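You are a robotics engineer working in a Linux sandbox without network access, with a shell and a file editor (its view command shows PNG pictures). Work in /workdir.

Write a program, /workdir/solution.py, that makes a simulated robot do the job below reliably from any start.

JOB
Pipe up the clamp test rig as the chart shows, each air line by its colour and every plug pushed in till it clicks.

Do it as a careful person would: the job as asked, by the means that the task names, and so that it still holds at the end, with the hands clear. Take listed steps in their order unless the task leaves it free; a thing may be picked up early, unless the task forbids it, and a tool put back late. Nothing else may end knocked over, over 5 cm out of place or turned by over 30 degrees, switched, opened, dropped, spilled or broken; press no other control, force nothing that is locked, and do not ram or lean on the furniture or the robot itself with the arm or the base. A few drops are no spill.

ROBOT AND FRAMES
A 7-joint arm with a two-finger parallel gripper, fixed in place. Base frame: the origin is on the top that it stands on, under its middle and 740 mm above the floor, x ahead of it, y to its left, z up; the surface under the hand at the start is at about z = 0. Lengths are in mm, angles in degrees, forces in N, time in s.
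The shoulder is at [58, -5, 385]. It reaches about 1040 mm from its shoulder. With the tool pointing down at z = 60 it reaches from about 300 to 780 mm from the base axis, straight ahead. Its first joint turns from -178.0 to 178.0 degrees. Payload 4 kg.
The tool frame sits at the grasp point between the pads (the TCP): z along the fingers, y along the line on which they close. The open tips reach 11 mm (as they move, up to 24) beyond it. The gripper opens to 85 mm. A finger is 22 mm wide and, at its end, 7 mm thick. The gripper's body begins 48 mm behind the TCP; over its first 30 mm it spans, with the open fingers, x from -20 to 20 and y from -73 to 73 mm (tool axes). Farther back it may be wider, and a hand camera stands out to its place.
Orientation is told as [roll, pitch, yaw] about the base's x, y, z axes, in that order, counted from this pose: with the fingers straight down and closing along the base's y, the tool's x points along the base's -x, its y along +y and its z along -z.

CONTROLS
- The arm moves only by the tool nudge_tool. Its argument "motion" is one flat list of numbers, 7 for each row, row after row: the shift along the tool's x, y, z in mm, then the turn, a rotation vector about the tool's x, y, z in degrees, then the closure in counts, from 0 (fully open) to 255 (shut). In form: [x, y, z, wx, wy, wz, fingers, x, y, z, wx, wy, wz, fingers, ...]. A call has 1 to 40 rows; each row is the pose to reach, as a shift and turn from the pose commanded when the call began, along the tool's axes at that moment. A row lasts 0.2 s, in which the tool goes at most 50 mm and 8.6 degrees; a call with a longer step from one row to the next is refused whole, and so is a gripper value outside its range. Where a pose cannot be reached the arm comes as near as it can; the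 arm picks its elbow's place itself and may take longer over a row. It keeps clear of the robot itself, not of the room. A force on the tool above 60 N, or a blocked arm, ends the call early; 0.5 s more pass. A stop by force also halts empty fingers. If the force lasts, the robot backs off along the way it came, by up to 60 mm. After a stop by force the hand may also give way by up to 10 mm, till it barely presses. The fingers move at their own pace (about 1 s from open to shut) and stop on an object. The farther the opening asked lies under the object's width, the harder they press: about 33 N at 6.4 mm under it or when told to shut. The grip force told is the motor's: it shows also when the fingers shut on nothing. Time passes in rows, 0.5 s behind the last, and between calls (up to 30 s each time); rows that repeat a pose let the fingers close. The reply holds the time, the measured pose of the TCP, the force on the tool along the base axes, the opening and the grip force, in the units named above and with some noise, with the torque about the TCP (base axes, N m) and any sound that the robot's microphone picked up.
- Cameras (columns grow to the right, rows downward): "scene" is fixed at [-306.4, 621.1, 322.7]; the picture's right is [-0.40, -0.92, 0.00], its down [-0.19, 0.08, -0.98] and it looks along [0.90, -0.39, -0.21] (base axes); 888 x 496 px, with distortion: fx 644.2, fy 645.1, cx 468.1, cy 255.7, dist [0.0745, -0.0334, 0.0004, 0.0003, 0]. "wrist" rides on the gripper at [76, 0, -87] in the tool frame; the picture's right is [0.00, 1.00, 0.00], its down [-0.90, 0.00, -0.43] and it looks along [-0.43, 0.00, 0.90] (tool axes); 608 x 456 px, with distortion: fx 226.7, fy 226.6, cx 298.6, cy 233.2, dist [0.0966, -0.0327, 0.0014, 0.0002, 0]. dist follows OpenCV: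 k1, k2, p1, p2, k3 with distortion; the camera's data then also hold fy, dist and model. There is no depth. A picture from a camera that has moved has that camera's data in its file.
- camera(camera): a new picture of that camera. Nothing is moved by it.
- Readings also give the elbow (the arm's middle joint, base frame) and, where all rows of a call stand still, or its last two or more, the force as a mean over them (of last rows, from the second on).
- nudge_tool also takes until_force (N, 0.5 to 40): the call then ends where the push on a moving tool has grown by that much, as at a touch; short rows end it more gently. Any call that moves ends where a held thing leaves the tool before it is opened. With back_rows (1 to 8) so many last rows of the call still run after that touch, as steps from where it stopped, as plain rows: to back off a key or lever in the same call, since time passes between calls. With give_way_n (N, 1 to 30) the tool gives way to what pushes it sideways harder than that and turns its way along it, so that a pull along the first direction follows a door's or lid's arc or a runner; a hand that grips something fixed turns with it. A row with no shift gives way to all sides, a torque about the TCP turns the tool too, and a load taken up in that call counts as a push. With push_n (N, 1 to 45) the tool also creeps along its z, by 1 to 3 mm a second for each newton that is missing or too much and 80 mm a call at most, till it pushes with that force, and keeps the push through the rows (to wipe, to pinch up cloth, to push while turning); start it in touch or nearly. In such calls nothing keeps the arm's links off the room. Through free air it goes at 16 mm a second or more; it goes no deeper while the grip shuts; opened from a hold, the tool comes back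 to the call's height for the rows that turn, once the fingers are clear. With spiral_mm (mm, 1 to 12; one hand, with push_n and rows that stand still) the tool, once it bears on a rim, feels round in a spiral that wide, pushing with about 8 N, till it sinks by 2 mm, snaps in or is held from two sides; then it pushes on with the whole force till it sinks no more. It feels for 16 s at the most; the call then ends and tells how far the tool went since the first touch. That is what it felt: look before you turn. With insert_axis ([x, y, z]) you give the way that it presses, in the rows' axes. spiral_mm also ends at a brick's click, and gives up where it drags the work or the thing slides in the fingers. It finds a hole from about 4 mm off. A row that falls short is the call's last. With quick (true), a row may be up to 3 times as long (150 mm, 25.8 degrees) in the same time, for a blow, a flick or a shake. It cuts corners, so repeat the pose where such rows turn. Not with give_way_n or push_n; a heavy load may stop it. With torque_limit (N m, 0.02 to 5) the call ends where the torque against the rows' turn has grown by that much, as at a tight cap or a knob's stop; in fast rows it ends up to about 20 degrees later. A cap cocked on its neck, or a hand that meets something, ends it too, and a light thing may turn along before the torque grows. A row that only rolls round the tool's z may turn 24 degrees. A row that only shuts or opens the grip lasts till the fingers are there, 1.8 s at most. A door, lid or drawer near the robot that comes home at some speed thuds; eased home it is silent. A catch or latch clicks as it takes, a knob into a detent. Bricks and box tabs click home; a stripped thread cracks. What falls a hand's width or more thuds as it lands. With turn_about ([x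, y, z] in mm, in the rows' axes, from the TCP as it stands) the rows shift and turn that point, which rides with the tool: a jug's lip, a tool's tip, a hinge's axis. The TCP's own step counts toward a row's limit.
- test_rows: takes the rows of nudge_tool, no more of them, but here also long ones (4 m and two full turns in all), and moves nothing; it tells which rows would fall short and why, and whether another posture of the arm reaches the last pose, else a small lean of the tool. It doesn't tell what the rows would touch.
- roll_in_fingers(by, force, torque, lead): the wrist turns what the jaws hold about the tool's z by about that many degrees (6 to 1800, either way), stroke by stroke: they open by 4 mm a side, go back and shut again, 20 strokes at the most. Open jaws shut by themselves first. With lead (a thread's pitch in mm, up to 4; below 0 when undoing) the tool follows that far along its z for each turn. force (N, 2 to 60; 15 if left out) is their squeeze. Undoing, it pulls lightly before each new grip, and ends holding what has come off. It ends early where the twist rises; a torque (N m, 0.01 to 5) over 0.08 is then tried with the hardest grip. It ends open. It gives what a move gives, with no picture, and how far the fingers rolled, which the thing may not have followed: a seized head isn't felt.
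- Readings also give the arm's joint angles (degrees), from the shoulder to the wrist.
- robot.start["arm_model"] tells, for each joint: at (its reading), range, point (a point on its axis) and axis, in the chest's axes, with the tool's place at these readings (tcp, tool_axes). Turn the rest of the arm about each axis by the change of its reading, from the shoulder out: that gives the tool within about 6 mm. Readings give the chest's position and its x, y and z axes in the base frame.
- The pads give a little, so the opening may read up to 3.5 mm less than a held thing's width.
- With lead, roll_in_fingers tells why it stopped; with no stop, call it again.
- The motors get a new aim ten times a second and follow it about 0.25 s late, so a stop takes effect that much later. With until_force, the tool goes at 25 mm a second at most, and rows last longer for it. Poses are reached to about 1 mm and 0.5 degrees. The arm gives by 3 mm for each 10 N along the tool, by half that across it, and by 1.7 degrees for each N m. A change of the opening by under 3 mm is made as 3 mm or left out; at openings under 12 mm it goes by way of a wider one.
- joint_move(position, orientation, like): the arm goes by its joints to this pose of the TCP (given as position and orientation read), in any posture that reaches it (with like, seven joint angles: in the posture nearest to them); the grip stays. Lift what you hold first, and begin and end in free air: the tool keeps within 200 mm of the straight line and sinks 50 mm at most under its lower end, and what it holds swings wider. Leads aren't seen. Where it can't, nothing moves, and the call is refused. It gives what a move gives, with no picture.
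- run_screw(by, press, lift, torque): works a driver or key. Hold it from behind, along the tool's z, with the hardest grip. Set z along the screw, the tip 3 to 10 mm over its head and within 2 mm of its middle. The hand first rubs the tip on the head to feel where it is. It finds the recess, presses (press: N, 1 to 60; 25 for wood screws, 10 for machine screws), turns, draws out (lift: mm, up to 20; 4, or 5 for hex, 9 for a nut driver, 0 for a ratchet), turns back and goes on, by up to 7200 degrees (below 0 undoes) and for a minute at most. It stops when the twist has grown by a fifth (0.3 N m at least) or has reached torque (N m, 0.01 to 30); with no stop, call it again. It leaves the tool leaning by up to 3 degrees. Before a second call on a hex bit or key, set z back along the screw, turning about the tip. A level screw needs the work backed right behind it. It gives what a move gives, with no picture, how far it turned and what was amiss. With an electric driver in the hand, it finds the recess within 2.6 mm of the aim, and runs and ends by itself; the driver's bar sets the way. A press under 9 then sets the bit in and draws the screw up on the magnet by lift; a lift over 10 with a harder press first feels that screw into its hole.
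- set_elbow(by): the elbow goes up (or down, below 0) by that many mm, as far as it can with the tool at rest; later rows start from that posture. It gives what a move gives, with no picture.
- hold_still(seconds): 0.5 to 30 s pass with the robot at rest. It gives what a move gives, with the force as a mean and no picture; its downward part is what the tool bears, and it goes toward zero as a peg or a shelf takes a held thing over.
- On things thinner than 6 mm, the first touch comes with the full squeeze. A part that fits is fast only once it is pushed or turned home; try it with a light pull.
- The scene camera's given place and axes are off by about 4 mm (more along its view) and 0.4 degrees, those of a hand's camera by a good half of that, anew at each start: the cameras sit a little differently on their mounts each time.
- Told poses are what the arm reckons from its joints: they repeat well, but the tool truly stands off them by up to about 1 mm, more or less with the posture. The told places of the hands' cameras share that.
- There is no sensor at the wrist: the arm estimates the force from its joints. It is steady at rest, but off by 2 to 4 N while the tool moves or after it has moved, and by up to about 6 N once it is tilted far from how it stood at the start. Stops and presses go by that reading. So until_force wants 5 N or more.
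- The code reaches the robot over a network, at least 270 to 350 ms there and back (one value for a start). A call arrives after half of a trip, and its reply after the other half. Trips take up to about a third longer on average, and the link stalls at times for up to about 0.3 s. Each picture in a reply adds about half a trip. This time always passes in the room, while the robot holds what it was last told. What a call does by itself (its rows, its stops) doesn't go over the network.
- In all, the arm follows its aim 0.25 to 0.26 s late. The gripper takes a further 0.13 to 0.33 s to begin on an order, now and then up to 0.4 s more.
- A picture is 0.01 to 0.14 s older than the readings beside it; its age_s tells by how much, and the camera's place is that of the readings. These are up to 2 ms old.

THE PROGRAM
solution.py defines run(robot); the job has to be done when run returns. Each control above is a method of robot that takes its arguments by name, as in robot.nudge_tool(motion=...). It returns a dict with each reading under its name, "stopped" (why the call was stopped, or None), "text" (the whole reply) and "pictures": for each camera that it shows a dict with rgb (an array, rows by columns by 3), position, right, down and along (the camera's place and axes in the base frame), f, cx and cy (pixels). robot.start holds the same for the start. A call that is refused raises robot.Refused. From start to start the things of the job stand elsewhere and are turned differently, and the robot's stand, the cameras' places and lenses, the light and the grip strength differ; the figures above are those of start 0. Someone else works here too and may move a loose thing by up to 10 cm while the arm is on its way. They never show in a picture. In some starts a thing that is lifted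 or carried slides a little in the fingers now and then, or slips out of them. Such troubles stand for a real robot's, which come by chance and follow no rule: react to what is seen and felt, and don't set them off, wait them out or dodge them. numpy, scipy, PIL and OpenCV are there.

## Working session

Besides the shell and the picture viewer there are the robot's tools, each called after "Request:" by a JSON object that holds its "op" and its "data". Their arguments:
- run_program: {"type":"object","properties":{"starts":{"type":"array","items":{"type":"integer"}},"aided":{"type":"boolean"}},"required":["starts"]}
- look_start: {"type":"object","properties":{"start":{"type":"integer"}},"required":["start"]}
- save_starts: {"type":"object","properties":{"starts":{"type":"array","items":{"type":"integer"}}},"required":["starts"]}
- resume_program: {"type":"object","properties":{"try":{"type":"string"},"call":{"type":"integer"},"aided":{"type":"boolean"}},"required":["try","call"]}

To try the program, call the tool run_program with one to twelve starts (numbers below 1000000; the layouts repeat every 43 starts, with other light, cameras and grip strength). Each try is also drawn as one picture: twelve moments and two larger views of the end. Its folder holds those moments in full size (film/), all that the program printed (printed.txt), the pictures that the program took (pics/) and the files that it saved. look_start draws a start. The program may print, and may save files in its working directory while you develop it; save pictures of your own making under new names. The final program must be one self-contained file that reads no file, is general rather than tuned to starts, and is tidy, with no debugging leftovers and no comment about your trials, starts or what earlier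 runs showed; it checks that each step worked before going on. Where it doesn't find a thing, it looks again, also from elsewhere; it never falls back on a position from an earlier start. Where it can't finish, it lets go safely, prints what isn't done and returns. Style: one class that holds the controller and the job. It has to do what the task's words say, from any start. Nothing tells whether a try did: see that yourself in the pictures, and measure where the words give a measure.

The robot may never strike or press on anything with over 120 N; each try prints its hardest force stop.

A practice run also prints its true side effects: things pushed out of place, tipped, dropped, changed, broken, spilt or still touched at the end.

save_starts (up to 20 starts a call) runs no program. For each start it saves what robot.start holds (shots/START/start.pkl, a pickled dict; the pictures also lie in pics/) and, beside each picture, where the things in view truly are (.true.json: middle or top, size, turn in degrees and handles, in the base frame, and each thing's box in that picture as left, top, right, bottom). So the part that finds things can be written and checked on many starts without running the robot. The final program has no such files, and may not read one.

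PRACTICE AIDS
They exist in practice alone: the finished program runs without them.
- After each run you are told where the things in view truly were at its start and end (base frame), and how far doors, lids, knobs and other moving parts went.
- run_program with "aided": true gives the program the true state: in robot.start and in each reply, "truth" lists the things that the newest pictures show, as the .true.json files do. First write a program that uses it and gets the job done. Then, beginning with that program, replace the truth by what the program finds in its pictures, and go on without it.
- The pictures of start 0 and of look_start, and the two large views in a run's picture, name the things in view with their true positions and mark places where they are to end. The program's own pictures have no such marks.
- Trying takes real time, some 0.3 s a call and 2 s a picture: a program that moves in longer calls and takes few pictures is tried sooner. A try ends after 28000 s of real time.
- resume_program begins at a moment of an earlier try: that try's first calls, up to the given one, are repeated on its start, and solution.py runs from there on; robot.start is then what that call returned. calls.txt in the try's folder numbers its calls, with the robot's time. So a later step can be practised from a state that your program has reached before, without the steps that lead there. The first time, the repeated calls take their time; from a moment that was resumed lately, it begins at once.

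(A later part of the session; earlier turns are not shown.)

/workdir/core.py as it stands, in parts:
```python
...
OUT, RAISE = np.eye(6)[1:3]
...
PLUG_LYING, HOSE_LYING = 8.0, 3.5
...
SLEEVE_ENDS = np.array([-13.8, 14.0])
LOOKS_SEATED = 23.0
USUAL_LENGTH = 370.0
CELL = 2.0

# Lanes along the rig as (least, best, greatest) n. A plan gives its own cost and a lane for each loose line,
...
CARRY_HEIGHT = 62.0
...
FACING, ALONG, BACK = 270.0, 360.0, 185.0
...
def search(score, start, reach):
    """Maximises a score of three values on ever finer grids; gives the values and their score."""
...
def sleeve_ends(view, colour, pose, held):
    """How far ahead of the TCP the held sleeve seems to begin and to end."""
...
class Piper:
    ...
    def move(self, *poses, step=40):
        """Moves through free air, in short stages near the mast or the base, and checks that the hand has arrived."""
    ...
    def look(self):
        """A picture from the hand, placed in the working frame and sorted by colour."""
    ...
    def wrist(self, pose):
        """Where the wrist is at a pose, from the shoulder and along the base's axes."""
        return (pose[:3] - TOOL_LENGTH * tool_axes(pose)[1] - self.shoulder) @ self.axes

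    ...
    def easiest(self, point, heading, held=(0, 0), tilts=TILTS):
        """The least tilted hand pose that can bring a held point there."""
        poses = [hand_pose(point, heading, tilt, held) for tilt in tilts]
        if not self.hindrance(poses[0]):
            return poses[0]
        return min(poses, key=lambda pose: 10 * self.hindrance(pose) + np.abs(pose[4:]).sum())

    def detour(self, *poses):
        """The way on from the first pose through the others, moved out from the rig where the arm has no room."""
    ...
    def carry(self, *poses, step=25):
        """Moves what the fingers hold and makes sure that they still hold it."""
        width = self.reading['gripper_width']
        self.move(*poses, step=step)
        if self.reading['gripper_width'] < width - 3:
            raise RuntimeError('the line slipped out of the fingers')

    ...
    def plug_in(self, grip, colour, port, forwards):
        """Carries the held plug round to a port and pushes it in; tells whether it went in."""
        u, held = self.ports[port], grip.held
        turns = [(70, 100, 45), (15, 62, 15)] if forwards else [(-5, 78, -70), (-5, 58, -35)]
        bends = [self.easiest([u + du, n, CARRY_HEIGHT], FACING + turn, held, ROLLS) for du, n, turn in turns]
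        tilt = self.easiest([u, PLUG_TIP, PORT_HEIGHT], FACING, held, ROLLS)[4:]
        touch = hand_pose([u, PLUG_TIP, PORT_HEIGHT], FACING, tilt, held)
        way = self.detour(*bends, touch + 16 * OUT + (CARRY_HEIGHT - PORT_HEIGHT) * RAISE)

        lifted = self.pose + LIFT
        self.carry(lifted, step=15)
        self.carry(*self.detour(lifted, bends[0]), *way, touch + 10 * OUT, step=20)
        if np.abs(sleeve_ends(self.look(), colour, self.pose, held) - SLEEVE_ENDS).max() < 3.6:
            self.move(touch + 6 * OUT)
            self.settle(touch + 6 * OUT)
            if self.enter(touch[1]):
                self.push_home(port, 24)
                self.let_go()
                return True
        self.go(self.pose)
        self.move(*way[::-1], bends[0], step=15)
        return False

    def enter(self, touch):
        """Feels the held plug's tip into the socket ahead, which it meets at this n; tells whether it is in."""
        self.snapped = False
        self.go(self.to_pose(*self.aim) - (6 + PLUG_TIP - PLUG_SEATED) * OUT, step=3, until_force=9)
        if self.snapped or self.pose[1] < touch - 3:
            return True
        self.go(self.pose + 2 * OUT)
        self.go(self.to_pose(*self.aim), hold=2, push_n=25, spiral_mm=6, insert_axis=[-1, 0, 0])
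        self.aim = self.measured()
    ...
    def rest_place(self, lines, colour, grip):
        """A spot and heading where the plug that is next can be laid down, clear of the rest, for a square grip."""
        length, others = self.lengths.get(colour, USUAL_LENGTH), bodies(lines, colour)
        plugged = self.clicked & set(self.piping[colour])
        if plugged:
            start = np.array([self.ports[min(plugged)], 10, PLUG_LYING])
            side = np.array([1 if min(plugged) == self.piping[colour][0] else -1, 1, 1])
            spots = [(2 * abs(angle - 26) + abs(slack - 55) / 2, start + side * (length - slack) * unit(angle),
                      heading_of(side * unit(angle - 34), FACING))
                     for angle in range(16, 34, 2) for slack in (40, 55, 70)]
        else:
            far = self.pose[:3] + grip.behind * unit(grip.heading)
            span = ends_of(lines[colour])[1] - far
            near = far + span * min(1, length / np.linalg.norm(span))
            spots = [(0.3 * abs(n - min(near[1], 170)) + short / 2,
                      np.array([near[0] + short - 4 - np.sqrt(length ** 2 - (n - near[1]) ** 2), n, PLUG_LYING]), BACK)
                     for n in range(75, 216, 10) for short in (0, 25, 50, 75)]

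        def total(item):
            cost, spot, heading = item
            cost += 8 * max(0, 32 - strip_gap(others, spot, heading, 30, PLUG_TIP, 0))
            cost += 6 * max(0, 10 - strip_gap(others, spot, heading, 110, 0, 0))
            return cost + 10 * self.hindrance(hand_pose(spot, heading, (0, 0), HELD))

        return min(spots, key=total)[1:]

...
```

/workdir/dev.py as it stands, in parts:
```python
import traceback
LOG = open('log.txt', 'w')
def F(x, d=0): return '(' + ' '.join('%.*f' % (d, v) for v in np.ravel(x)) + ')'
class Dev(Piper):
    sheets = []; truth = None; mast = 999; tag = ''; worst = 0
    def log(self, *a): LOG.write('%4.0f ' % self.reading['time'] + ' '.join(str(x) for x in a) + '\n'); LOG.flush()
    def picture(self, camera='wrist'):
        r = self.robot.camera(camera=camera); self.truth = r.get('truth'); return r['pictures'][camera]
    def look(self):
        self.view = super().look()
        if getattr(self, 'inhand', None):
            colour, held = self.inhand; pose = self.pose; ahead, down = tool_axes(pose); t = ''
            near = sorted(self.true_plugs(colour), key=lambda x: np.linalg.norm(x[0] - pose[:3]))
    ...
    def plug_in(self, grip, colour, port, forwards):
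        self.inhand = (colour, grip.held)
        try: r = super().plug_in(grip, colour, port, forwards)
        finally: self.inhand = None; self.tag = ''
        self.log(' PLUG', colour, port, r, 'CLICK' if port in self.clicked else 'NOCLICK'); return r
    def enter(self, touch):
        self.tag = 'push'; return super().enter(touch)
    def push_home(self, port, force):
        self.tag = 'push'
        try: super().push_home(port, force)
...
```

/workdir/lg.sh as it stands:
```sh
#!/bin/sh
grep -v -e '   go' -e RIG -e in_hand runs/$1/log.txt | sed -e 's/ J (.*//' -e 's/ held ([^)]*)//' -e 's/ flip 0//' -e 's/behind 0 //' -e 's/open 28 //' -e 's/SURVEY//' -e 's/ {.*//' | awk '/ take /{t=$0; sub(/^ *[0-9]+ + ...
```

```bash
cd /workdir && python - <<'E'
import cv2,numpy as np,json
from core import *
import ast
l=[x for x in open('runs/015_start54/log.txt') if ' RIG {' in x][0]; d=ast.literal_eval(l.split('RIG ')[1]); O,A=np.array(d['O']),np.array(d['A'])
import glob
fs=sorted(glob.glob('runs/015_start54/pics/*wrist.png')); fs=[f for f in fs if 150<int(f.split('/')[-1][:3])<280]; print(fs)
cv2.imwrite('/tmp/a.png',np.hstack([cv2.resize(cv2.imread(f),None,fx=1.3,fy=1.3) for f in fs[-1:]]))
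E
```

```text
['runs/015_start54/pics/158_wrist.png', 'runs/015_start54/pics/160_wrist.png', 'runs/015_start54/pics/175_wrist.png', 'runs/015_start54/pics/178_wrist.png', 'runs/015_start54/pics/185_wrist.png', 'runs/015_start54/pics/196_wrist.png', 'runs/015_start54/pics/198_wrist.png', 'runs/015_start54/pics/206_wrist.png', 'runs/015_start54/pics/217_wrist.png', 'runs/015_start54/pics/223_wrist.png', 'runs/015_start54/pics/244_wrist.png', 'runs/015_start54/pics/246_wrist.png', 'runs/015_start54/pics/259_wrist.png', 'runs/015_start54/pics/261_wrist.png', 'runs/015_start54/pics/269_wrist.png']
```

View /tmp/a.png

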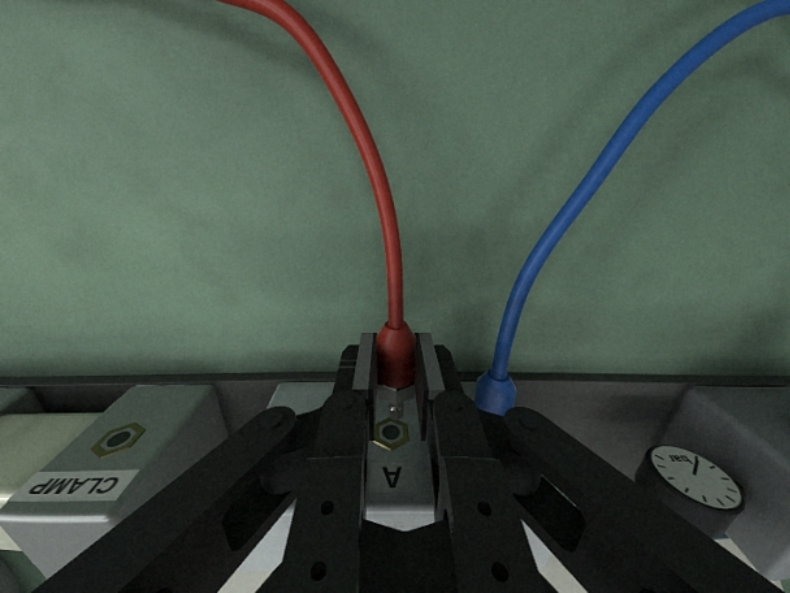

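```bash
cd /workdir && python - <<'E'
s=open('core.py').read()
def rep(a,b):
    global s
    assert s.count(a)==1,(s.count(a),a)
    s=s.replace(a,b)
rep("- SLEEVE_ENDS).max() < 3.6:","- SLEEVE_ENDS).max() < 4.5:")
rep("""            near = far + span * min(1, length / np.linalg.norm(span))
            spots = [(0.3 * abs(n - min(near[1], 170)) + short / 2,
                      np.array([near[0] + short - 4 - np.sqrt(length ** 2 - (n - near[1]) ** 2), n, PLUG_LYING]), BACK)
                     for n in range(75, 216, 10) for short in (0, 25, 50, 75)]
""","""            near = far + span * min(1, (length - (BEND_TAKES if grip.square else 0)) / np.linalg.norm(span))
            spots = [(0.3 * abs(n - min(near[1], 170)) + slack * max(n, near[1]) / 150,
                      np.array([near[0] + slack - 4 - np.sqrt(length ** 2 - (n - near[1]) ** 2), n, PLUG_LYING]), BACK)
                     for n in range(75, 216, 10) for slack in (0, 25, 50, 75)]
""")
rep("USUAL_LENGTH = 370.0\n","USUAL_LENGTH = 370.0\nBEND_TAKES = 75.0  # By so much a line's free end is drawn in when its other end is turned to a port.\n")
open('core.py','w').write(s)
d=open('dev.py').read()
d=d.replace("""        self.inhand = (colour, grip.held)
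        try: r = super().plug_in(grip, colour, port, forwards)
        finally: self.inhand = None; self.tag = ''
""","""        self.inhand = (colour, grip.held)
        bad = ABORT and port not in self.aborted; self.aborted.add(port)
        if bad: SLEEVE_ENDS[:] += 20
        try: r = super().plug_in(grip, colour, port, forwards)
        finally:
            self.inhand = None; self.tag = ''
            if bad: SLEEVE_ENDS[:] -= 20
""").replace("sheets = [];","aborted = set(); sheets = [];").replace("LOG = open","ABORT = True\nLOG = open")
open('dev.py','w').write(d)
E
cat core.py dev.py > solution.py && python -c "import ast;ast.parse(open('solution.py').read())"; ./lg.sh 015_start68 | grep -v MAST | cut -c1-150 | head -64
```

```text
  32 PIPING
  35 #0 b (51 77 175) (405 41 353) | r (-68 172 171) (285 118 350) | y (40 191 169) (419 117 348)
        take yellow 1 (420 118 25 348 0 0) square w 17.2 -> lay (426 175) 360
  62 #1 b (50 77 175) (405 41 352) | r (-68 173 171) (284 118 350) | y (39 190 174) (425 174 360)
        take red 1 (285 119 25 351 0 0) square w 17.7 -> lay (575 120) 360
  97 #2 b (51 77 175) (405 41 353) | r (217 138 174) (573 118 359) | y (39 190 174) (425 174 359)
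        take red 0 (217 139 25 174 0 0) square w 17.7 -> lay (212 120) 185
 123 #3 b (50 77 175) (405 41 353) | r (212 119 184) (568 118 356) | y (39 190 174) (424 174 359)
        take blue 1 (407 49 30 353 0 -17) ROUGH w 16.1 -> lay (617 76) 360
 148 #4 b (51 77 178) (405 82 355) | r (212 120 184) (569 119 356) | y (40 190 174) (425 174 360)
        take blue 1 (406 83 25 356 0 0) square w 17.2 -> lay (617 76) 360
 184 #5 b (260 95 174) (615 75 359) | r (212 120 184) (568 119 355) | y (41 190 174) (425 174 359)
        take blue 0 (260 95 25 173 0 0) open 22 square w 17.7 -> lay (255 76) 185
 212 #6 b (255 75 184) (611 75 355) | r (211 120 184) (568 119 356) | y (39 190 174) (425 174 359)
        take yellow 0 (39 190 25 174 0 0) square w 17.7 243  PLUG yellow 0 True CLICK
 248 #7 b (255 74 184) (611 75 355) | r (212 119 185) (569 119 356) | y (-28 5 268) (297 189 1)
        take yellow 1 (297 190 25 361 0 0) square w 17.2 272  PLUG yellow 2 False NOCLICK
 -> lay (293 166) 354
 286 #8 b (254 74 184) (611 74 355) | r (212 119 184) (568 118 355) | y (-28 4 267) (293 165 353)
        take yellow 1 (293 166 25 353 0 0) square w 17.7 308  PLUG yellow 2 False NOCLICK
 -> lay (293 166) 354
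 323 #9 b (255 75 184) (611 75 355) | r (212 120 185) (569 119 356) | y (-28 5 268) (294 165 353)
        take yellow 1 (293 165 25 353 0 0) square w 17.2 347  PLUG yellow 2 False NOCLICK
 -> lay (293 166) 354
 362 #10 b (255 74 184) (610 74 355) | r (212 119 184) (568 118 356) | y (-28 5 268) (293 164 353)
        take yellow 1 (293 165 25 353 0 0) square w 17.7 384  PLUG yellow 2 False NOCLICK
 -> lay (293 166) 354
 398 #11 b (255 75 184) (611 75 355) | r (212 120 185) (568 119 356) | y (-28 5 268) (292 165 353)
        take yellow 1 (293 166 25 353 0 0) square w 17.2 420  PLUG yellow 2 False NOCLICK
 -> lay (293 166) 354
 434 #12 b (255 75 184) (610 75 355) | r (212 120 184) (568 119 356) | y (-27 6 267) (293 164 352)
        take yellow 1 (293 165 25 353 0 0) square w 17.2 457  PLUG yellow 2 False NOCLICK
 -> lay (293 166) 354
 471 #13 b (255 74 184) (611 75 355) | r (212 119 184) (569 118 355) | y (-27 5 268) (293 165 353)
        take yellow 1 (293 166 25 353 0 0) square w 17.2 494  PLUG yellow 2 False NOCLICK
 -> lay (293 166) 354
 509 #14 b (255 74 184) (611 75 355) | r (212 120 184) (568 119 356) | y (-27 5 268) (293 165 353)
        take yellow 1 (293 166 25 353 0 0) square w 17.2 539  PLUG yellow 2 True CLICK
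 542 #15 b (255 75 184) (611 75 356) | r (212 120 184) (568 118 355) | y (-27 5 268) (162 6 269)
        take red 0 (212 120 25 184 0 0) square w 17.7 575  PLUG red 1 True CLICK
 578 #16 b (255 74 184) (611 75 355) | r (77 5 267) (361 179 359) | y<r (-27 6 268) (162 7 269)
        take red 1 (362 180 25 359 0 0) square w 17.7 609  PLUG red 3 True CLICK
 612 #17 b (255 74 184) (611 75 355) | r (77 4 268) (211 5 268) | y<r (-28 5 268) (162 6 269)
        take blue 0 (255 75 25 184 0 0) square w 17.7 646  PLUG blue 4 True CLICK
 649 #18 b (261 6 269) (536 143 349) | r (78 4 269) (212 5 268) | y<r (-27 5 268) (162 6 268)
        take blue 1 (538 144 25 349 0 0) square w 17.2 688  PLUG blue 5 True CLICK
 692 #19 b (261 5 268) (425 6 269) | r (77 5 268) (211 5 268) | y<r (-27 5 268) (162 6 269)
 692 END 6 mast 205 None
 692 TRUE blue [('(414.3 12.0 44.0)', -82, 92), ('(264.4 12.0 45.0)', 92, 91)]
 692 TRUE red [('(219.1 12.0 45.0)', -90, 90), ('(97.5 12.0 45.0)', 90, 90)]
 692 TRUE yellow [('(173.9 12.0 45.0)', -89, 91), ('(1.3 12.0 45.0)', 91, 91)]
```

Request:
{"op": "run_program", "data": {"starts": [54,70,71,103,100,88,110,91], "aided": true}}

```text
start 54: the program ran to its end; ended at 898 s after 519 calls; force stops 0; side effects: none; picture: runs/016_start54/film.png
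truly, at the start (base frame, mm): blue air line middle [532.0, 236.0, 4.0]; blue air plug middle [719.0, 239.0, 8.0], turned -90.0 degrees; blue air plug middle [346.0, 238.0, 8.0], turned -94.0 degrees; red air line middle [285.0, 276.0, 4.0]; red air plug middle [471.0, 262.0, 8.0], turned -91.0 degrees; red air plug middle [100.0, 303.0, 8.0], turned -100.0 degrees; yellow air line middle [495.0, 374.0, 4.0]; yellow air plug middle [695.0, 398.0, 8.0], turned -83.0 degrees; yellow air plug middle [294.0, 350.0, 8.0], turned -83.0 degrees
truly, at the end (base frame, mm): blue air line middle [567.0, 306.0, 35.0]; blue air plug middle [635.0, 210.0, 45.0], turned 180.0 degrees; blue air plug middle [485.0, 210.0, 45.0], turned -27.0 degrees; red air line middle [377.0, 307.0, 36.0]; red air plug middle [440.0, 210.0, 45.0], turned 0.0 degrees; red air plug middle [318.0, 210.0, 45.0], turned -1.0 degrees; yellow air line middle [315.0, 311.0, 35.0]; yellow air plug middle [395.0, 210.0, 45.0], turned 180.0 degrees; yellow air plug middle [222.0, 210.0, 45.0], turned -3.0 degrees; piping chart middle [510.0, -44.0, 133.0], turned -176.0 degrees
All six plugs have clicked in.

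start 70: the program ran to its end; ended at 761 s after 396 calls; force stops 0; side effects: none; picture: runs/016_start70/film.png
truly, at the start (base frame, mm): blue air line middle [339.0, -605.0, 4.0]; blue air plug middle [330.0, -792.0, 8.0], turned 177.0 degrees; blue air plug middle [349.0, -419.0, 8.0], turned 177.0 degrees; red air line middle [424.0, -403.0, 4.0]; red air plug middle [474.0, -584.0, 8.0], turned -159.0 degrees; red air plug middle [401.0, -219.0, 8.0], turned -177.0 degrees; yellow air line middle [387.0, -529.0, 4.0]; yellow air plug middle [403.0, -729.0, 8.0], turned -178.0 degrees; yellow air plug middle [344.0, -331.0, 8.0], turned -162.0 degrees; piping chart middle [50.0, -562.0, 133.0], turned 82.0 degrees
truly, at the end (base frame, mm): blue air line middle [405.0, -567.0, 34.0]; blue air plug middle [310.0, -635.0, 45.0], turned 90.0 degrees; blue air plug middle [310.0, -485.0, 45.0], turned -89.0 degrees; red air line middle [407.0, -384.0, 33.0]; red air plug middle [310.0, -440.0, 45.0], turned 91.0 degrees; red air plug middle [310.0, -318.0, 45.0], turned 10.0 degrees; yellow air line middle [410.0, -309.0, 36.0]; yellow air plug middle [310.0, -395.0, 45.0], turned -90.0 degrees; yellow air plug middle [310.0, -222.0, 45.0], turned -89.0 degrees
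All six plugs have clicked in.

start 71: the program ran to its end; ended at 771 s after 407 calls; force stops 0; side effects: none; picture: runs/016_start71/film.png
truly, at the start (base frame, mm): blue air line middle [536.0, -142.0, 4.0]; blue air plug middle [664.0, -278.0, 8.0], turned -137.0 degrees; blue air plug middle [408.0, -5.0, 8.0], turned -137.0 degrees; red air line middle [361.0, -9.0, 4.0]; red air plug middle [489.0, -146.0, 8.0], turned -137.0 degrees; red air plug middle [234.0, 127.0, 8.0], turned -137.0 degrees; yellow air line middle [455.0, 41.0, 4.0]; yellow air plug middle [624.0, -70.0, 8.0], turned -123.0 degrees; yellow air plug middle [287.0, 153.0, 8.0], turned -123.0 degrees
truly, at the end (base frame, mm): blue air line middle [581.0, -149.0, 34.0]; blue air plug middle [562.0, -265.0, 45.0], turned 136.0 degrees; blue air plug middle [456.0, -159.0, 45.0], turned -44.0 degrees; red air line middle [453.0, -19.0, 33.0]; red air plug middle [425.0, -127.0, 45.0], turned -47.0 degrees; red air plug middle [338.0, -41.0, 45.0], turned -45.0 degrees; yellow air line middle [407.0, 33.0, 31.0]; yellow air plug middle [393.0, -95.0, 45.0], turned 137.0 degrees; yellow air plug middle [270.0, 27.0, 45.0], turned -44.0 degrees
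All six plugs have clicked in.

start 103: the program ran to its end; ended at 1106 s after 684 calls; force stops 0; side effects: al red a on the floor; al red b on the floor; picture: runs/016_start103/film.png
truly, at the start (base frame, mm): blue air line middle [283.0, 405.0, 5.0]; blue air plug middle [296.0, 219.0, 8.0], turned -175.0 degrees; blue air plug middle [276.0, 592.0, 14.0], turned -177.0 degrees; red air line middle [277.0, 626.0, 8.0]; red air plug middle [254.0, 443.0, 8.0], turned -10.0 degrees; red air plug middle [266.0, 812.0, 8.0], turned -175.0 degrees; yellow air line middle [300.0, 474.0, 4.0]; yellow air plug middle [338.0, 276.0, 8.0], turned -171.0 degrees; yellow air plug middle [255.0, 671.0, 8.0], turned -167.0 degrees; piping chart middle [-103.0, 457.0, 133.0], turned 95.0 degrees
truly, at the end (base frame, mm): blue air line middle [305.0, 333.0, 33.0]; blue air plug middle [210.0, 265.0, 45.0], turned 91.0 degrees; blue air plug middle [210.0, 415.0, 45.0], turned -89.0 degrees; red air plug middle [579.0, 349.0, -732.0], turned 37.0 degrees; yellow air line middle [311.0, 585.0, 32.0]; yellow air plug middle [210.0, 505.0, 45.0], turned 88.0 degrees; yellow air plug middle [210.0, 678.0, 45.0], turned -91.0 degrees
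Trying again: the red line does not lie as it seemed.
Trying again: stopped in row 2: the held thing left the tool; the commanded pose is now the measured one.
Trying again: the red line was not found.
Trying again: the red line was not found.
Trying again: the red line was not found.
Trying again: the red line was not found.
Trying again: the red line was not found.
Trying again: the red line was not found.
Trying again: the red line was not found.
Trying again: the red line was not found.
Trying again: the red line was not found.
Trying again: the red line was not found.
Trying again: the red line was not found.
Trying again: the red line was not found.
Trying again: the red line was not found.
Trying again: the red line was not found.
Trying again: the red line was not found.
Trying again: the red line was not found.
Trying again: the red line was not found.
Trying again: the red line was not found.
Trying again: the red line was not found.
Trying again: the red line was not found.
Trying again: the red line was not found.
Trying again: the red line was not found.
Trying again: the red line was not found.
Trying again: the red line was not found.
Trying again: the red line was not found.
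Trying again: the red line was not found.
Trying again: the red line was not found.
Trying again: the red line was not found.
Trying again: the red line was not found.
Trying again: the red line was not found.
Trying again: the red line was not found.
Not done: no plug has clicked into CLAMP, A.

start 100: the program ran to its end; ended at 819 s after 438 calls; force stops 0; side effects: none; picture: runs/016_start100/film.png
truly, at the start (base frame, mm): blue air line middle [436.0, -30.0, 5.0]; blue air plug middle [586.0, -143.0, 8.0], turned -125.0 degrees; blue air plug middle [296.0, 92.0, 14.0], turned -131.0 degrees; red air line middle [303.0, 84.0, 4.0]; red air plug middle [459.0, -18.0, 8.0], turned -123.0 degrees; red air plug middle [144.0, 184.0, 8.0], turned -122.0 degrees; yellow air line middle [571.0, -76.0, 4.0]; yellow air plug middle [690.0, -239.0, 8.0], turned -144.0 degrees; yellow air plug middle [453.0, 88.0, 8.0], turned -144.0 degrees; piping chart middle [263.0, -371.0, 133.0], turned 126.0 degrees
truly, at the end (base frame, mm): blue air line middle [546.0, -114.0, 33.0]; blue air plug middle [527.0, -229.0, 45.0], turned 137.0 degrees; blue air plug middle [421.0, -123.0, 45.0], turned -44.0 degrees; red air line middle [419.0, 15.0, 30.0]; red air plug middle [389.0, -92.0, 45.0], turned 136.0 degrees; red air plug middle [303.0, -5.0, 45.0], turned -44.0 degrees; yellow air line middle [371.0, 69.0, 32.0]; yellow air plug middle [357.0, -60.0, 45.0], turned 137.0 degrees; yellow air plug middle [235.0, 62.0, 45.0], turned -44.0 degrees
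All six plugs have clicked in.

start 88: the program ran to its end; ended at 1385 s after 762 calls; force stops 0; side effects: none; picture: runs/016_start88/film.png
truly, at the start (base frame, mm): blue air line middle [428.0, -18.0, 4.0]; blue air plug middle [307.0, -161.0, 8.0], turned 139.0 degrees; blue air plug middle [544.0, 129.0, 8.0], turned 144.0 degrees; red air line middle [583.0, 173.0, 4.0]; red air plug middle [485.0, 14.0, 8.0], turned 148.0 degrees; red air plug middle [680.0, 333.0, 8.0], turned 149.0 degrees; yellow air line middle [539.0, -38.0, 4.0]; yellow air plug middle [405.0, -190.0, 8.0], turned 138.0 degrees; yellow air plug middle [673.0, 113.0, 8.0], turned 138.0 degrees; piping chart middle [297.0, 382.0, 133.0], turned 59.0 degrees
truly, at the end (base frame, mm): blue air line middle [380.0, -51.0, 33.0]; blue air plug middle [265.0, -32.0, 45.0], turned 49.0 degrees; blue air plug middle [371.0, 74.0, 45.0], turned -134.0 degrees; red air line middle [511.0, 77.0, 33.0]; red air plug middle [403.0, 106.0, 45.0], turned 45.0 degrees; red air plug middle [489.0, 192.0, 45.0], turned -135.0 degrees; yellow air line middle [562.0, 124.0, 26.0]; yellow air plug middle [435.0, 138.0, 45.0], turned 47.0 degrees; yellow air plug middle [557.0, 260.0, 45.0], turned -134.0 degrees
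Trying again: stopped in row 3: the held thing left the tool; the commanded pose is now the measured one.
All six plugs have clicked in.

start 110: the program ran to its end; ended at 1154 s after 749 calls; force stops 0; side effects: al red a on the floor; al red b on the floor; picture: runs/016_start110/film.png
truly, at the start (base frame, mm): blue air line middle [520.0, 395.0, 4.0]; blue air plug middle [706.0, 410.0, 8.0], turned -86.0 degrees; blue air plug middle [333.0, 381.0, 8.0], turned -85.0 degrees; red air line middle [283.0, 439.0, 6.0]; red air plug middle [465.0, 401.0, 8.0], turned -112.0 degrees; red air plug middle [96.0, 456.0, 8.0], turned -92.0 degrees; yellow air line middle [346.0, 418.0, 4.0]; yellow air plug middle [537.0, 484.0, 8.0], turned -72.0 degrees; yellow air plug middle [154.0, 360.0, 8.0], turned -74.0 degrees
truly, at the end (base frame, mm): blue air line middle [567.0, 406.0, 35.0]; blue air plug middle [635.0, 310.0, 45.0], turned -180.0 degrees; blue air plug middle [485.0, 310.0, 45.0], turned -1.0 degrees; red air line middle [418.0, 757.0, -732.0]; red air plug middle [461.0, 938.0, -732.0], turned 164.0 degrees; yellow air line middle [315.0, 411.0, 33.0]; yellow air plug middle [395.0, 310.0, 45.0], turned -180.0 degrees; yellow air plug middle [222.0, 310.0, 45.0], turned -77.0 degrees
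Trying again: the red line was not found.
Trying again: the red line was not found.
Trying again: the red line was not found.
Trying again: the red line was not found.
Trying again: the red line was not found.
Trying again: the red line was not found.
Trying again: the red line was not found.
Trying again: the red line was not found.
Trying again: the red line was not found.
Trying again: the red line was not found.
Trying again: the red line was not found.
Trying again: the red line was not found.
Trying again: the red line was not found.
Trying again: the red line was not found.
Trying again: the red line was not found.
Trying again: the red line was not found.
Trying again: the red line was not found.
Trying again: the red line was not found.
Trying again: the red line was not found.
Trying again: the red line was not found.
Trying again: the red line was not found.
Trying again: the red line was not found.
Trying again: the red line was not found.
Trying again: the red line was not found.
Trying again: the red line was not found.
Trying again: the red line was not found.
Trying again: the red line was not found.
Trying again: the red line was not found.
Trying again: the red line was not found.
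Not done: no plug has clicked into A, CLAMP.

start 91: the program ran to its end; ended at 934 s after 478 calls; force stops 0; side effects: none; picture: runs/016_start91/film.png
truly, at the start (base frame, mm): blue air line middle [579.0, -253.0, 4.0]; blue air plug middle [672.0, -415.0, 8.0], turned -153.0 degrees; blue air plug middle [484.0, -93.0, 8.0], turned -150.0 degrees; red air line middle [483.0, 18.0, 4.0]; red air plug middle [584.0, -140.0, 8.0], turned -147.0 degrees; red air plug middle [382.0, 175.0, 8.0], turned -147.0 degrees; yellow air line middle [627.0, -100.0, 6.0]; yellow air plug middle [798.0, -207.0, 8.0], turned -124.0 degrees; yellow air plug middle [443.0, -17.0, 8.0], turned -112.0 degrees; piping chart middle [278.0, -316.0, 133.0], turned 129.0 degrees
truly, at the end (base frame, mm): blue air line middle [617.0, -185.0, 33.0]; blue air plug middle [598.0, -300.0, 45.0], turned 135.0 degrees; blue air plug middle [492.0, -194.0, 45.0], turned -44.0 degrees; red air line middle [489.0, -56.0, 29.0]; red air plug middle [460.0, -162.0, 45.0], turned 137.0 degrees; red air plug middle [373.0, -76.0, 45.0], turned -42.0 degrees; yellow air line middle [442.0, 0.0, 33.0]; yellow air plug middle [428.0, -130.0, 45.0], turned 135.0 degrees; yellow air plug middle [306.0, -8.0, 45.0], turned 130.0 degrees; piping chart middle [278.0, -316.0, 133.0], turned 129.0 degrees
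All six plugs have clicked in.
```

```bash
cd /workdir; grep in_hand runs/015_start68/log.txt | cut -c1-100; for s in 103 110; do ./lg.sh 016_start$s | grep -v MAST | awk '/not found/{exit} {print}' | tail -14 | cut -c1-150; done; python - <<'E'
import cv2,numpy as np,re
out=[]
for s in (103,110):
    L=open(f'runs/016_start{s}/log.txt').read(); L=L[:L.index('not found')]; k=int(re.findall(r'SURVEY#(\d+)',L)[-1])
    im=cv2.imread(f'runs/016_start{s}/sheet.png'); out.append(np.hstack([im[(i//4)*185:(i//4+1)*185,(i%4)*480:(i%4+1)*480] for i in range(k-3,k+1)]))
cv2.imwrite('/tmp/a.png',np.vstack(out))
E
```

```text
 231   in_hand (-0.2 0.2) true (-0.5 0.3 -0.3) tilt 90 dh -1 w 17.7
 267   in_hand (3.1 3.8) true (3.3 0.3 0.1) tilt 91 dh 2 w 17.7
 304   in_hand (3.6 4.8) true (3.6 0.2 1.3) tilt 91 dh 2 w 17.2
 342   in_hand (3.1 3.8) true (2.9 0.5 0.6) tilt 90 dh 1 w 17.7
 379   in_hand (4.3 5.2) true (3.7 -0.1 -0.1) tilt 91 dh 2 w 17.7
 415   in_hand (3.1 4.0) true (2.9 -0.6 0.2) tilt 90 dh 1 w 17.7
 453   in_hand (2.8 3.8) true (2.5 -0.1 0.3) tilt 90 dh 1 w 17.7
 489   in_hand (3.3 4.0) true (3.4 0.8 -0.1) tilt 91 dh 1 w 17.7
 526   in_hand (2.6 3.5) true (2.1 -0.1 -0.1) tilt 90 dh 1 w 17.7
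 562   in_hand (-2.2 -1.2) true (-2.2 -0.4 0.1) tilt 90 dh 0 w 17.7
 597   in_hand (0.8 2.0) true (0.8 0.3 0.4) tilt 90 dh 0 w 17.7
 633   in_hand (-0.2 0.2) true (-0.0 -0.2 -0.0) tilt 90 dh 1 w 17.7
 675   in_hand (2.1 3.0) true (1.4 0.2 0.5) tilt 91 dh 4 w 17.7
        take yellow 1 (356 184 25 382 0 0) square w 17.7 -> lay (442 120) 360
 320 #9 b (257 81 188) (614 75 354) | r (207 213 183) (565 210 359) | y (56 89 186) (441 121 359)
        take yellow 0 (55 89 25 186 0 0) square w 17.7 -> lay (50 120) 185
 354 #10 b (258 81 189) (614 75 354) | r (207 213 184) (565 210 359) | y (50 121 184) (437 121 357)
        take yellow 0 (49 121 25 184 0 0) square w 17.7 393  PLUG yellow 0 True CLICK
 400 #11 b (257 81 189) (614 75 354) | r (207 213 183) (565 210 360) | y (-29 5 267) (302 159 352)
        take yellow 1 (302 159 25 352 0 0) square w 17.7 426  PLUG yellow 2 False NOCLICK
 -> lay (298 156) 352
 439 #12 b (257 81 188) (613 75 354) | r (207 213 183) (565 210 359) | y (-29 5 268) (297 157 351)
        take yellow 1 (297 158 25 351 0 0) square w 17.3 472  PLUG yellow 2 True CLICK
 477 #13 b (257 81 189) (614 75 354) | r (207 213 184) (565 210 359) | y (-29 5 267) (162 5 269)
        take red 0 (206 214 25 184 0 0) square w 17.7 507  PLUG red 1 False NOCLICK
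 -> lay (78 205) 185
 529 #14 b (257 81 189) (614 74 353) | y (-15 -0 269) (175 1 269)
        take blue 1 (224 158 25 358 0 0) behind 41 open 15 ROUGH w 4.9 -> lay (275 132) 350
 320 #9 b (-26 6 268) (272 135 350) | r (207 222 185) (563 226 359) | y (254 182 180) (640 182 359)
        take blue 1 (272 135 25 350 0 0) square w 17.7 342  PLUG blue 1 False NOCLICK
 -> lay (275 132) 350
 355 #10 b (-27 6 268) (274 131 351) | r (207 222 185) (563 226 358) | y (254 181 181) (640 182 358)
        take blue 1 (275 132 25 351 0 0) square w 17.1 385  PLUG blue 1 True CLICK
 388 #11 b (-27 5 269) (138 5 271) | r (207 222 185) (563 226 359) | y (254 181 181) (640 182 358)
        take yellow 1 (637 182 26 358 12 0) ROUGH w 17.7 -> lay (647 76) 360
 426 #12 b (-26 6 268) (138 5 271) | r (207 222 185) (563 226 359) | y (279 175 156) (646 72 358)
        take yellow 0 (278 176 25 156 0 0) square w 17.7 -> lay (255 76) 185
 454 #13 b (-26 5 269) (139 5 271) | r (207 221 185) (563 226 359) | y (254 75 185) (640 74 357)
        take red 0 (206 222 25 185 0 0) square w 17.1 480  PLUG red 2 False NOCLICK
 -> lay (87 205) 185
 503 #14 b (-13 1 270) (151 1 271) | y (255 75 186) (640 74 358)
```

View /tmp/a.png

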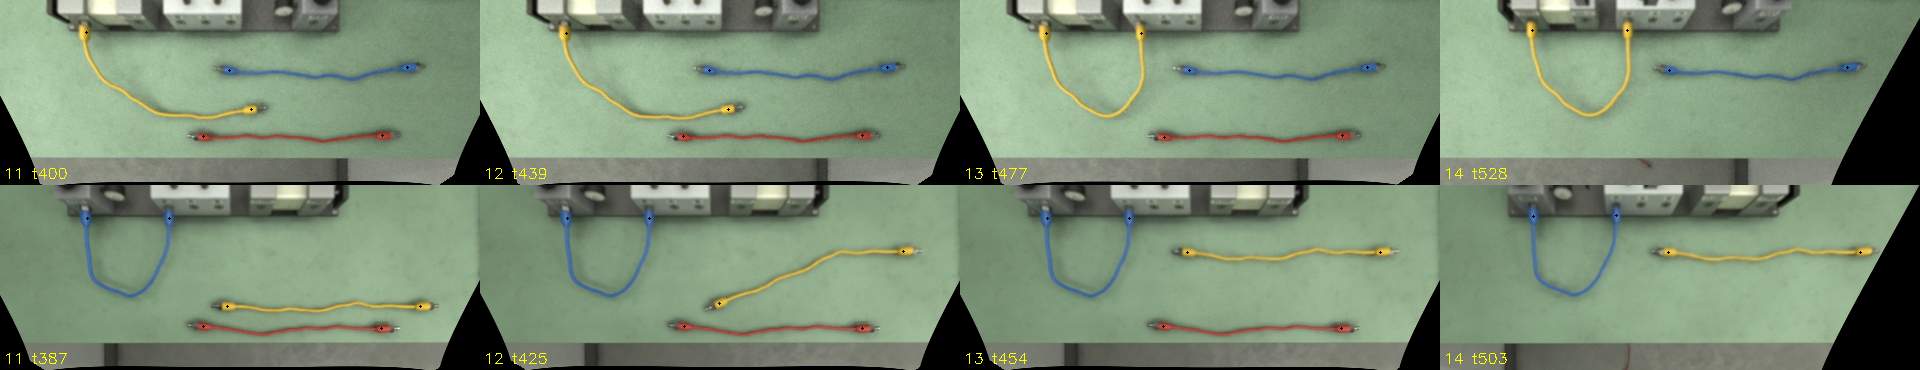

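```bash
cd /workdir && awk '$2>=466 && $2<=494' runs/016_start110/calls.txt; grep -e RIG runs/016_start110/log.txt; awk '$1>=454 && $1<=503' runs/016_start110/log.txt | cut -c1-170; python - <<'E'
import re,glob
# where the free end lies after the first plug of a line from the outer lane went in
for f in sorted(glob.glob('runs/01[3-6]*/log.txt')):
    L=open(f).read().split('\n')
    for i,l in enumerate(L):
        m=re.search(r'take (\w+) 0 \((\S+) (\S+) ',l)
        if m and float(m.group(3))>195:
            rest=[x for x in L[i+1:] if 'PLUG' in x or 'SURVEY' in x or ' lay ' in x][:3]
            if rest and 'PLUG' in rest[0]:
                s=next(x for x in rest if 'SURVEY' in x); c=m.group(1)[0]
                g=re.search(r'[| ]'+c+r'(<\w)* (x?\([^)]*\) x?\([^)]*\))',s)
                print(f[5:-8],m.groups(),rest[0].split('PLUG')[1],g and g.group(2))
E
```

```text
272 467.7 s nudge_tool
273 469.3 s nudge_tool
274 474.8 s nudge_tool
275 475.1 s camera
276 476.3 s nudge_tool
277 479.9 s nudge_tool
278 481.1 s nudge_tool
279 484.1 s nudge_tool
280 485.7 s nudge_tool
281 486.7 s nudge_tool
282 488.6 s nudge_tool
283 490.6 s nudge_tool
  29 RIG {'fix': [1.612129247943538, -0.46764086994834575, -0.6916059698190636, 0.33587245521122955, 0.1443327509688355, -0.03627475629332027], 'O': [636.1722252223451, 298.67890403631344, 0.0], 'A': [[-0.9999995173391507, 0.0009825077433394955, 0.0], [0.0009825077433394341, 0.9999995173391507, 0.0], [0.0, 0.0, 1.0]], 'bench': [0.17937612533569336, 0.03704118728637695]}
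 454 SURVEY#13 b (-26 5 269) (139 5 271) | r (207 221 185) (563 226 359) | y (254 75 185) (640 74 357) {0: 20.5, 1: 20.5}
 468  take red 0 (206 222 25 185 0 0) behind 0 open 28 flip 0 square held (0.0 16.1) w 17.1 J (40 76 -38 58 44 59 97)
 475   in_hand (-22.7 -22.0) true (-1.8 0.7 0.3) tilt 91 dh -2 w 17.7
 480  PLUG red 2 False NOCLICK
 480  lay (87 205) 185
 491    go (86.1 204.9 140.0 185.0 -0.2 0.5)  -> (85.4 204.7 136.3 185.0 -0.4 0.9) F (0 -1 1) w 28.1 thud, thud 
 503 SURVEY#14 b (-13 1 270) (151 1 271) | y (255 75 186) (640 74 358) {0: 20.25, 1: 20.0}
 503  TROUBLE the red line was not found
013_start44 ('yellow', '259', '207')  yellow 3 True CLICK (237 6 269) (519 214 9)
013_start48 ('yellow', '257', '216')  yellow 3 True CLICK (237 6 268) (519 229 11)
013_start52 ('yellow', '256', '222')  yellow 3 True CLICK (237 5 269) (517 222 10)
013_start56 ('yellow', '250', '205')  yellow 3 True CLICK (237 6 268) (518 219 9)
013_start57 ('yellow', '254', '212')  yellow 3 True CLICK (237 6 270) (518 218 9)
013_start60 ('red', '204', '213')  red 1 True CLICK (78 5 271) (343 219 11)
013_start67 ('red', '207', '223')  red 2 True CLICK (188 6 269) (437 229 16)
013_start72 ('red', '204', '221')  red 2 True NOCLICK (188 9 268) (445 222 13)
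014_start43 ('yellow', '260', '229')  yellow 3 True NOCLICK (237 9 267) (528 214 8)
014_start45 ('yellow', '32', '199')  yellow 0 True CLICK (-27 7 268) (297 192 2)
014_start46 ('red', '206', '223')  red 2 True CLICK (188 5 270) (440 224 15)
014_start47 ('blue', '255', '211')  blue 4 True CLICK (261 6 268) (513 223 14)
014_start49 ('yellow', '256', '218')  yellow 3 True CLICK (237 5 270) (518 221 10)
014_start50 ('yellow', '258', '216')  yellow 3 True CLICK (237 5 270) (517 216 8)
014_start51 ('yellow', '253', '213')  yellow 3 True CLICK (237 6 270) (518 217 9)
014_start53 ('yellow', '255', '222')  yellow 3 True CLICK (237 6 271) (515 222 10)
014_start56 ('yellow', '256', '212')  yellow 3 True CLICK (237 5 269) (518 217 9)
014_start57 ('yellow', '253', '212')  yellow 3 True CLICK (237 6 271) (518 218 9)
014_start61 ('red', '208', '222')  red 2 True CLICK (187 4 270) (440 223 15)
015_start52 ('yellow', '257', '221')  yellow 3 True CLICK (237 5 269) (518 220 10)
015_start54 ('yellow', '256', '223')  yellow 3 False NOCLICK None
015_start55 ('yellow', '43', '211')  yellow 0 True CLICK (-28 6 267) (295 193 3)
015_start58 ('yellow', '260', '225')  yellow 3 True CLICK (237 6 270) (517 224 10)
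015_start59 ('yellow', '257', '217')  yellow 3 True CLICK (237 5 269) (516 222 10)
015_start62 ('yellow', '259', '212')  yellow 3 True CLICK (237 5 270) (517 221 10)
015_start63 ('yellow', '256', '212')  yellow 3 True CLICK (237 6 269) (519 216 8)
015_start65 ('yellow', '255', '223')  yellow 3 True CLICK (237 6 270) (516 222 11)
015_start66 ('yellow', '260', '228')  yellow 3 True NOCLICK (238 11 266) (529 220 8)
015_start69 ('yellow', '254', '221')  yellow 3 True CLICK (237 5 269) (518 222 10)
016_start100 ('yellow', '253', '203')  yellow 3 False NOCLICK (137 194 185) (521 232 7)
016_start100 ('yellow', '259', '206')  yellow 3 True CLICK (237 5 269) (519 213 7)
016_start103 ('red', '206', '214')  red 1 False NOCLICK None
016_start103 ('blue', '261', '200')  blue 4 True CLICK (274 2 270) (520 217 12)
016_start110 ('red', '206', '222')  red 2 False NOCLICK None
016_start54 ('yellow', '260', '207')  yellow 3 False NOCLICK (132 203 185) (518 237 5)
016_start54 ('yellow', '260', '214')  yellow 3 True CLICK (237 6 270) (520 214 8)
016_start70 ('red', '204', '212')  red 2 False NOCLICK (89 207 184) (444 239 7)
016_start70 ('red', '212', '196')  red 2 True CLICK (188 6 269) (453 194 6)
016_start70 ('yellow', '260', '200')  yellow 3 True CLICK (238 6 271) (518 218 7)
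016_start71 ('yellow', '253', '214')  yellow 3 False NOCLICK (136 205 185) (521 236 6)
016_start71 ('yellow', '260', '213')  yellow 3 True CLICK (236 6 269) (520 214 8)
016_start88 ('yellow', '32', '200')  yellow 0 False NOCLICK (-94 144 184) (288 196 9)
016_start88 ('blue', '257', '207')  blue 4 True CLICK (262 4 269) (519 213 12)
016_start91 ('yellow', '259', '228')  yellow 3 False NOCLICK (135 193 183) (519 229 9)
016_start91 ('yellow', '259', '200')  yellow 3 True CLICK (237 5 270) (527 210 8)
```

```bash
cd /workdir && python - <<'E'
s=open('core.py').read()
def rep(a,b):
    global s
    assert s.count(a)==1,(s.count(a),a)
    s=s.replace(a,b)
rep("BEND_TAKES = 75.0  # By so much a line's free end is drawn in when its other end is turned to a port.\n","")
rep("(length - (BEND_TAKES if grip.square else 0)) / np","length / np")
rep("""        if np.abs(sleeve_ends(self.look(), colour, self.pose, held) - SLEEVE_ENDS).max() < 4.5:
            self.move(touch + 6 * OUT)
""","""        slid = sleeve_ends(self.look(), colour, self.pose, held) - SLEEVE_ENDS
        if np.abs(slid).max() < 6.5:
            touch += slid.mean() * OUT
            self.move(touch + 6 * OUT)
""")
rep("""        self.move(*way[::-1], bends[0], step=15)
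        return False
""","""        self.move(*way[::-1], bends[0], step=15)
        if not forwards:
            self.draw_in(held)
        return False

    def draw_in(self, held):
        \"\"\"Pulls the held line taut along the rig, which brings its free end back from the edge of the bench.\"\"\"
        here = self.pose
        poses = [self.easiest([here[0] - pull, 78, CARRY_HEIGHT + 15], here[3], held) for pull in range(160, -1, -20)]
        self.carry(*self.detour(here, min(poses, key=self.hindrance)), step=20)
""")
open('core.py','w').write(s)
E
cat core.py dev.py > solution.py && python -c "import ast;ast.parse(open('solution.py').read())"; ./lg.sh 016_start88 | grep -v MAST | cut -c1-140 | awk 'NR>6' | head -80
```

```text
        take red 1 (219 133 25 373 0 0) square w 17.6 -> lay (575 120) 360
 134 #3 b<r (262 102 173) (617 73 356) | r (219 85 187) (574 117 0) | y (33 199 173) (418 173 359)
        take red 0 (219 85 25 186 0 0) square w 17.2 -> lay (213 120) 185
 161 #4 b (261 103 172) (617 72 356) | r (213 117 184) (571 118 355) | y (33 199 173) (418 173 359)
        take blue 0 (296 98 25 170 0 0) behind 34 open 15 ROUGH w 4.8 -> lay (256 76) 185
 189 #5 b (257 72 188) (612 74 351) | r (213 117 184) (571 118 356) | y (33 199 174) (418 173 359)
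        take yellow 0 (32 200 25 173 0 0) square w 17.6 214  PLUG yellow 0 False NOCLICK
 -> lay (-96 145) 185
 230 #6 b (257 73 188) (612 74 352) | r (213 117 184) (571 118 355) | y (-94 144 184) (288 196 9)
        take yellow 1 (289 198 25 369 0 0) square w 17.6 -> lay (401 175) 360
 261 #7 b (257 73 188) (612 74 351) | r (213 118 184) (570 118 356) | y (14 156 183) (400 174 360)
        take yellow 0 (13 156 25 183 0 0) square w 17.6 -> lay (9 175) 185
 288 #8 b (257 73 188) (611 74 351) | r (213 118 184) (570 118 356) | y (11 173 184) (396 173 356)
        take yellow 0 (10 174 25 184 0 0) square w 17.6 320  PLUG yellow 0 True CLICK
 324 #9 b (257 73 189) (611 74 351) | r (213 118 184) (570 118 355) | y (-28 5 268) (295 192 3)
        take yellow 1 (296 193 25 362 0 0) square w 17.6 348  PLUG yellow 2 False NOCLICK
 -> lay (293 166) 354
 363 #10 b (257 73 188) (612 74 351) | r (213 118 184) (570 118 355) | y (-28 4 267) (290 167 353)
        take yellow 1 (291 168 25 353 0 0) square w 17.2 386  PLUG yellow 2 False NOCLICK
 -> lay (293 166) 354
 400 #11 b (257 72 188) (612 74 351) | r (213 118 184) (570 118 356) | y (-28 4 268) (292 163 352)
        take yellow 1 (293 165 25 353 0 0) square w 17.2 423  PLUG yellow 2 False NOCLICK
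 -> lay (293 166) 354
 438 #12 b (257 73 188) (611 74 351) | r (213 118 184) (570 119 356) | y (-28 5 268) (291 167 353)
        take yellow 1 (292 169 25 353 0 0) square w 17.2 484  PLUG yellow 2 False NOCLICK
 -> lay (293 166) 354
 502 #13 b (257 73 188) (611 74 351) | r (213 118 184) (570 118 356) | y (-27 5 267) (296 167 354)
        take yellow 1 (297 167 25 354 0 0) square w 17.6 534  PLUG yellow 2 True CLICK
 536 #14 b (257 73 188) (612 75 351) | r (213 118 184) (570 119 356) | y (-28 4 267) (163 4 269)
        take red 0 (212 118 25 183 0 0) square w 17.6 562  PLUG red 1 False NOCLICK
 -> lay (23 205) 185
 577 #15 b (257 73 188) (612 74 351) | r (24 202 185) (381 206 357) | y (-27 5 267) (163 4 270)
        take red 1 (381 207 25 357 0 0) square w 17.6 -> lay (576 150) 360
 609 #16 b (257 73 188) (612 74 351) | r (220 187 168) (574 152 360) | y (-27 5 267) (163 4 270)
        take red 0 (219 188 25 168 0 0) square w 17.6 643  PLUG red 1 True CLICK
 646 #17 b (256 73 188) (612 74 352) | r (77 4 266) (359 189 3) | y<r (-27 5 267) (163 4 270)
        take red 1 (361 190 25 363 0 0) square w 17.6 670  PLUG red 3 False NOCLICK
 -> lay (368 143) 352
 684 #18 b (257 73 189) (612 74 352) | r (78 4 267) (366 142 348) | y<r (-27 5 268) (163 5 269)
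        take red 1 (366 142 25 348 0 0) square w 17.2 717  PLUG red 3 True CLICK
 721 #19 b (257 73 188) (611 75 351) | r (77 4 268) (212 5 269) | y<r (-28 5 268) (163 5 269)
        take blue 0 (256 73 25 188 0 0) square w 17.2 746  PLUG blue 4 False NOCLICK
 -> lay (198 205) 185
 761 #20 b (198 204 182) (551 164 345) | r (77 4 267) (212 4 269) | y<r (-28 5 267) (163 4 269)
        take blue 1 (552 165 25 344 0 0) square w 17.2 -> lay (617 205) 360
 787 #21 b (258 206 178) (614 204 360) | r (77 3 267) (212 4 269) | y<r (-27 5 267) (163 4 270)
        take blue 0 (257 207 25 178 0 0) square w 17.6 820  PLUG blue 4 True CLICK
 822 #22 b (262 4 269) (519 213 12) | r (78 3 268) (212 4 270) | y<r (-27 5 267) (163 4 269)
        take blue 1 (521 214 25 371 0 0) square w 17.2 858  PLUG blue 5 False NOCLICK
 -> lay (534 142) 352
 873 #23 b (262 4 268) (531 140 348) | r (78 3 268) (213 4 269) | y<r (-27 5 267) (163 4 269)
        take blue 1 (533 141 25 347 0 0) square w 17.2 911  PLUG blue 5 False NOCLICK
 -> lay (534 142) 352
 927 #24 b (262 4 268) (532 140 348) | r (78 3 269) (213 4 270) | y<r (-27 4 267) (163 4 269)
        take blue 1 (533 141 25 347 0 0) square w 17.2 965  PLUG blue 5 False NOCLICK
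 -> lay (534 142) 352
 980 #25 b (262 4 268) (531 139 347) | r (77 3 268) (212 4 268) | y<r (-27 5 267) (163 4 270)
        take blue 1 (532 139 25 346 0 0) square w 17.21018  PLUG blue 5 False NOCLICK
 -> lay (534 142) 352
1034 #26 b (262 4 268) (531 142 348) | r (77 3 268) (212 4 270) | y<r (-28 5 267) (163 3 269)
        take blue 1 (533 143 25 347 0 0) square w 17.21072  PLUG blue 5 False NOCLICK
 -> lay (534 142) 352
1088 #27 b (262 4 268) (531 142 348) | r (78 3 268) (213 4 269) | y<r (-27 5 267) (163 4 269)
        take blue 1 (533 143 25 348 0 0) square w 17.21125  PLUG blue 5 False NOCLICK
 -> lay (534 142) 352
1142 #28 b (262 4 268) (530 142 347) | r (78 3 268) (213 4 269) | y<r (-27 5 268) (163 4 270)
        take blue 1 (531 143 25 346 0 0) square w 17.21179  PLUG blue 5 False NOCLICK
 -> lay (534 142) 352
1195 #29 b (262 4 268) (529 142 347) | r (78 3 269) (213 4 269) | y<r (-27 4 267) (163 4 270)
        take blue 1 (531 143 25 347 0 0) square w 17.21234  PLUG blue 5 False NOCLICK
 -> lay (534 142) 352
1249 #30 b (262 3 268) (530 138 346) | r (78 2 268) (213 3 269) | y<r (-27 4 268) (163 4 269)
        take blue 1 (532 140 25 346 0 0) square w 17.21287  PLUG blue 5 False NOCLICK
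 -> lay (534 142) 352
1303 #31 b (262 4 269) (531 140 347) | r (78 3 269) (213 4 270) | y<r (-27 4 268) (163 4 269)
        take blue 1 (532 141 25 346 0 0) square w 17.21328    MOVE FAILED (409 42 60 270 0 17) -> (421 62 77 285 0 17) (16 46 22 138 -8 7 -2
1328  TROUBLE stopped in row 3: the held thing left the tool; the commanded pose is now the measured one
1338 #32 b (262 5 268) (528 182 1) | r (77 4 267) (212 5 269) | y<r (-27 5 268) (163 5 270)
        take blue 1 (529 183 25 361 0 0) square w 17.61380  PLUG blue 5 True CLICK
1383 #33 b (262 4 269) (427 4 270) | r (78 3 268) (213 4 269) | y<r (-27 5 268) (163 4 270)
```

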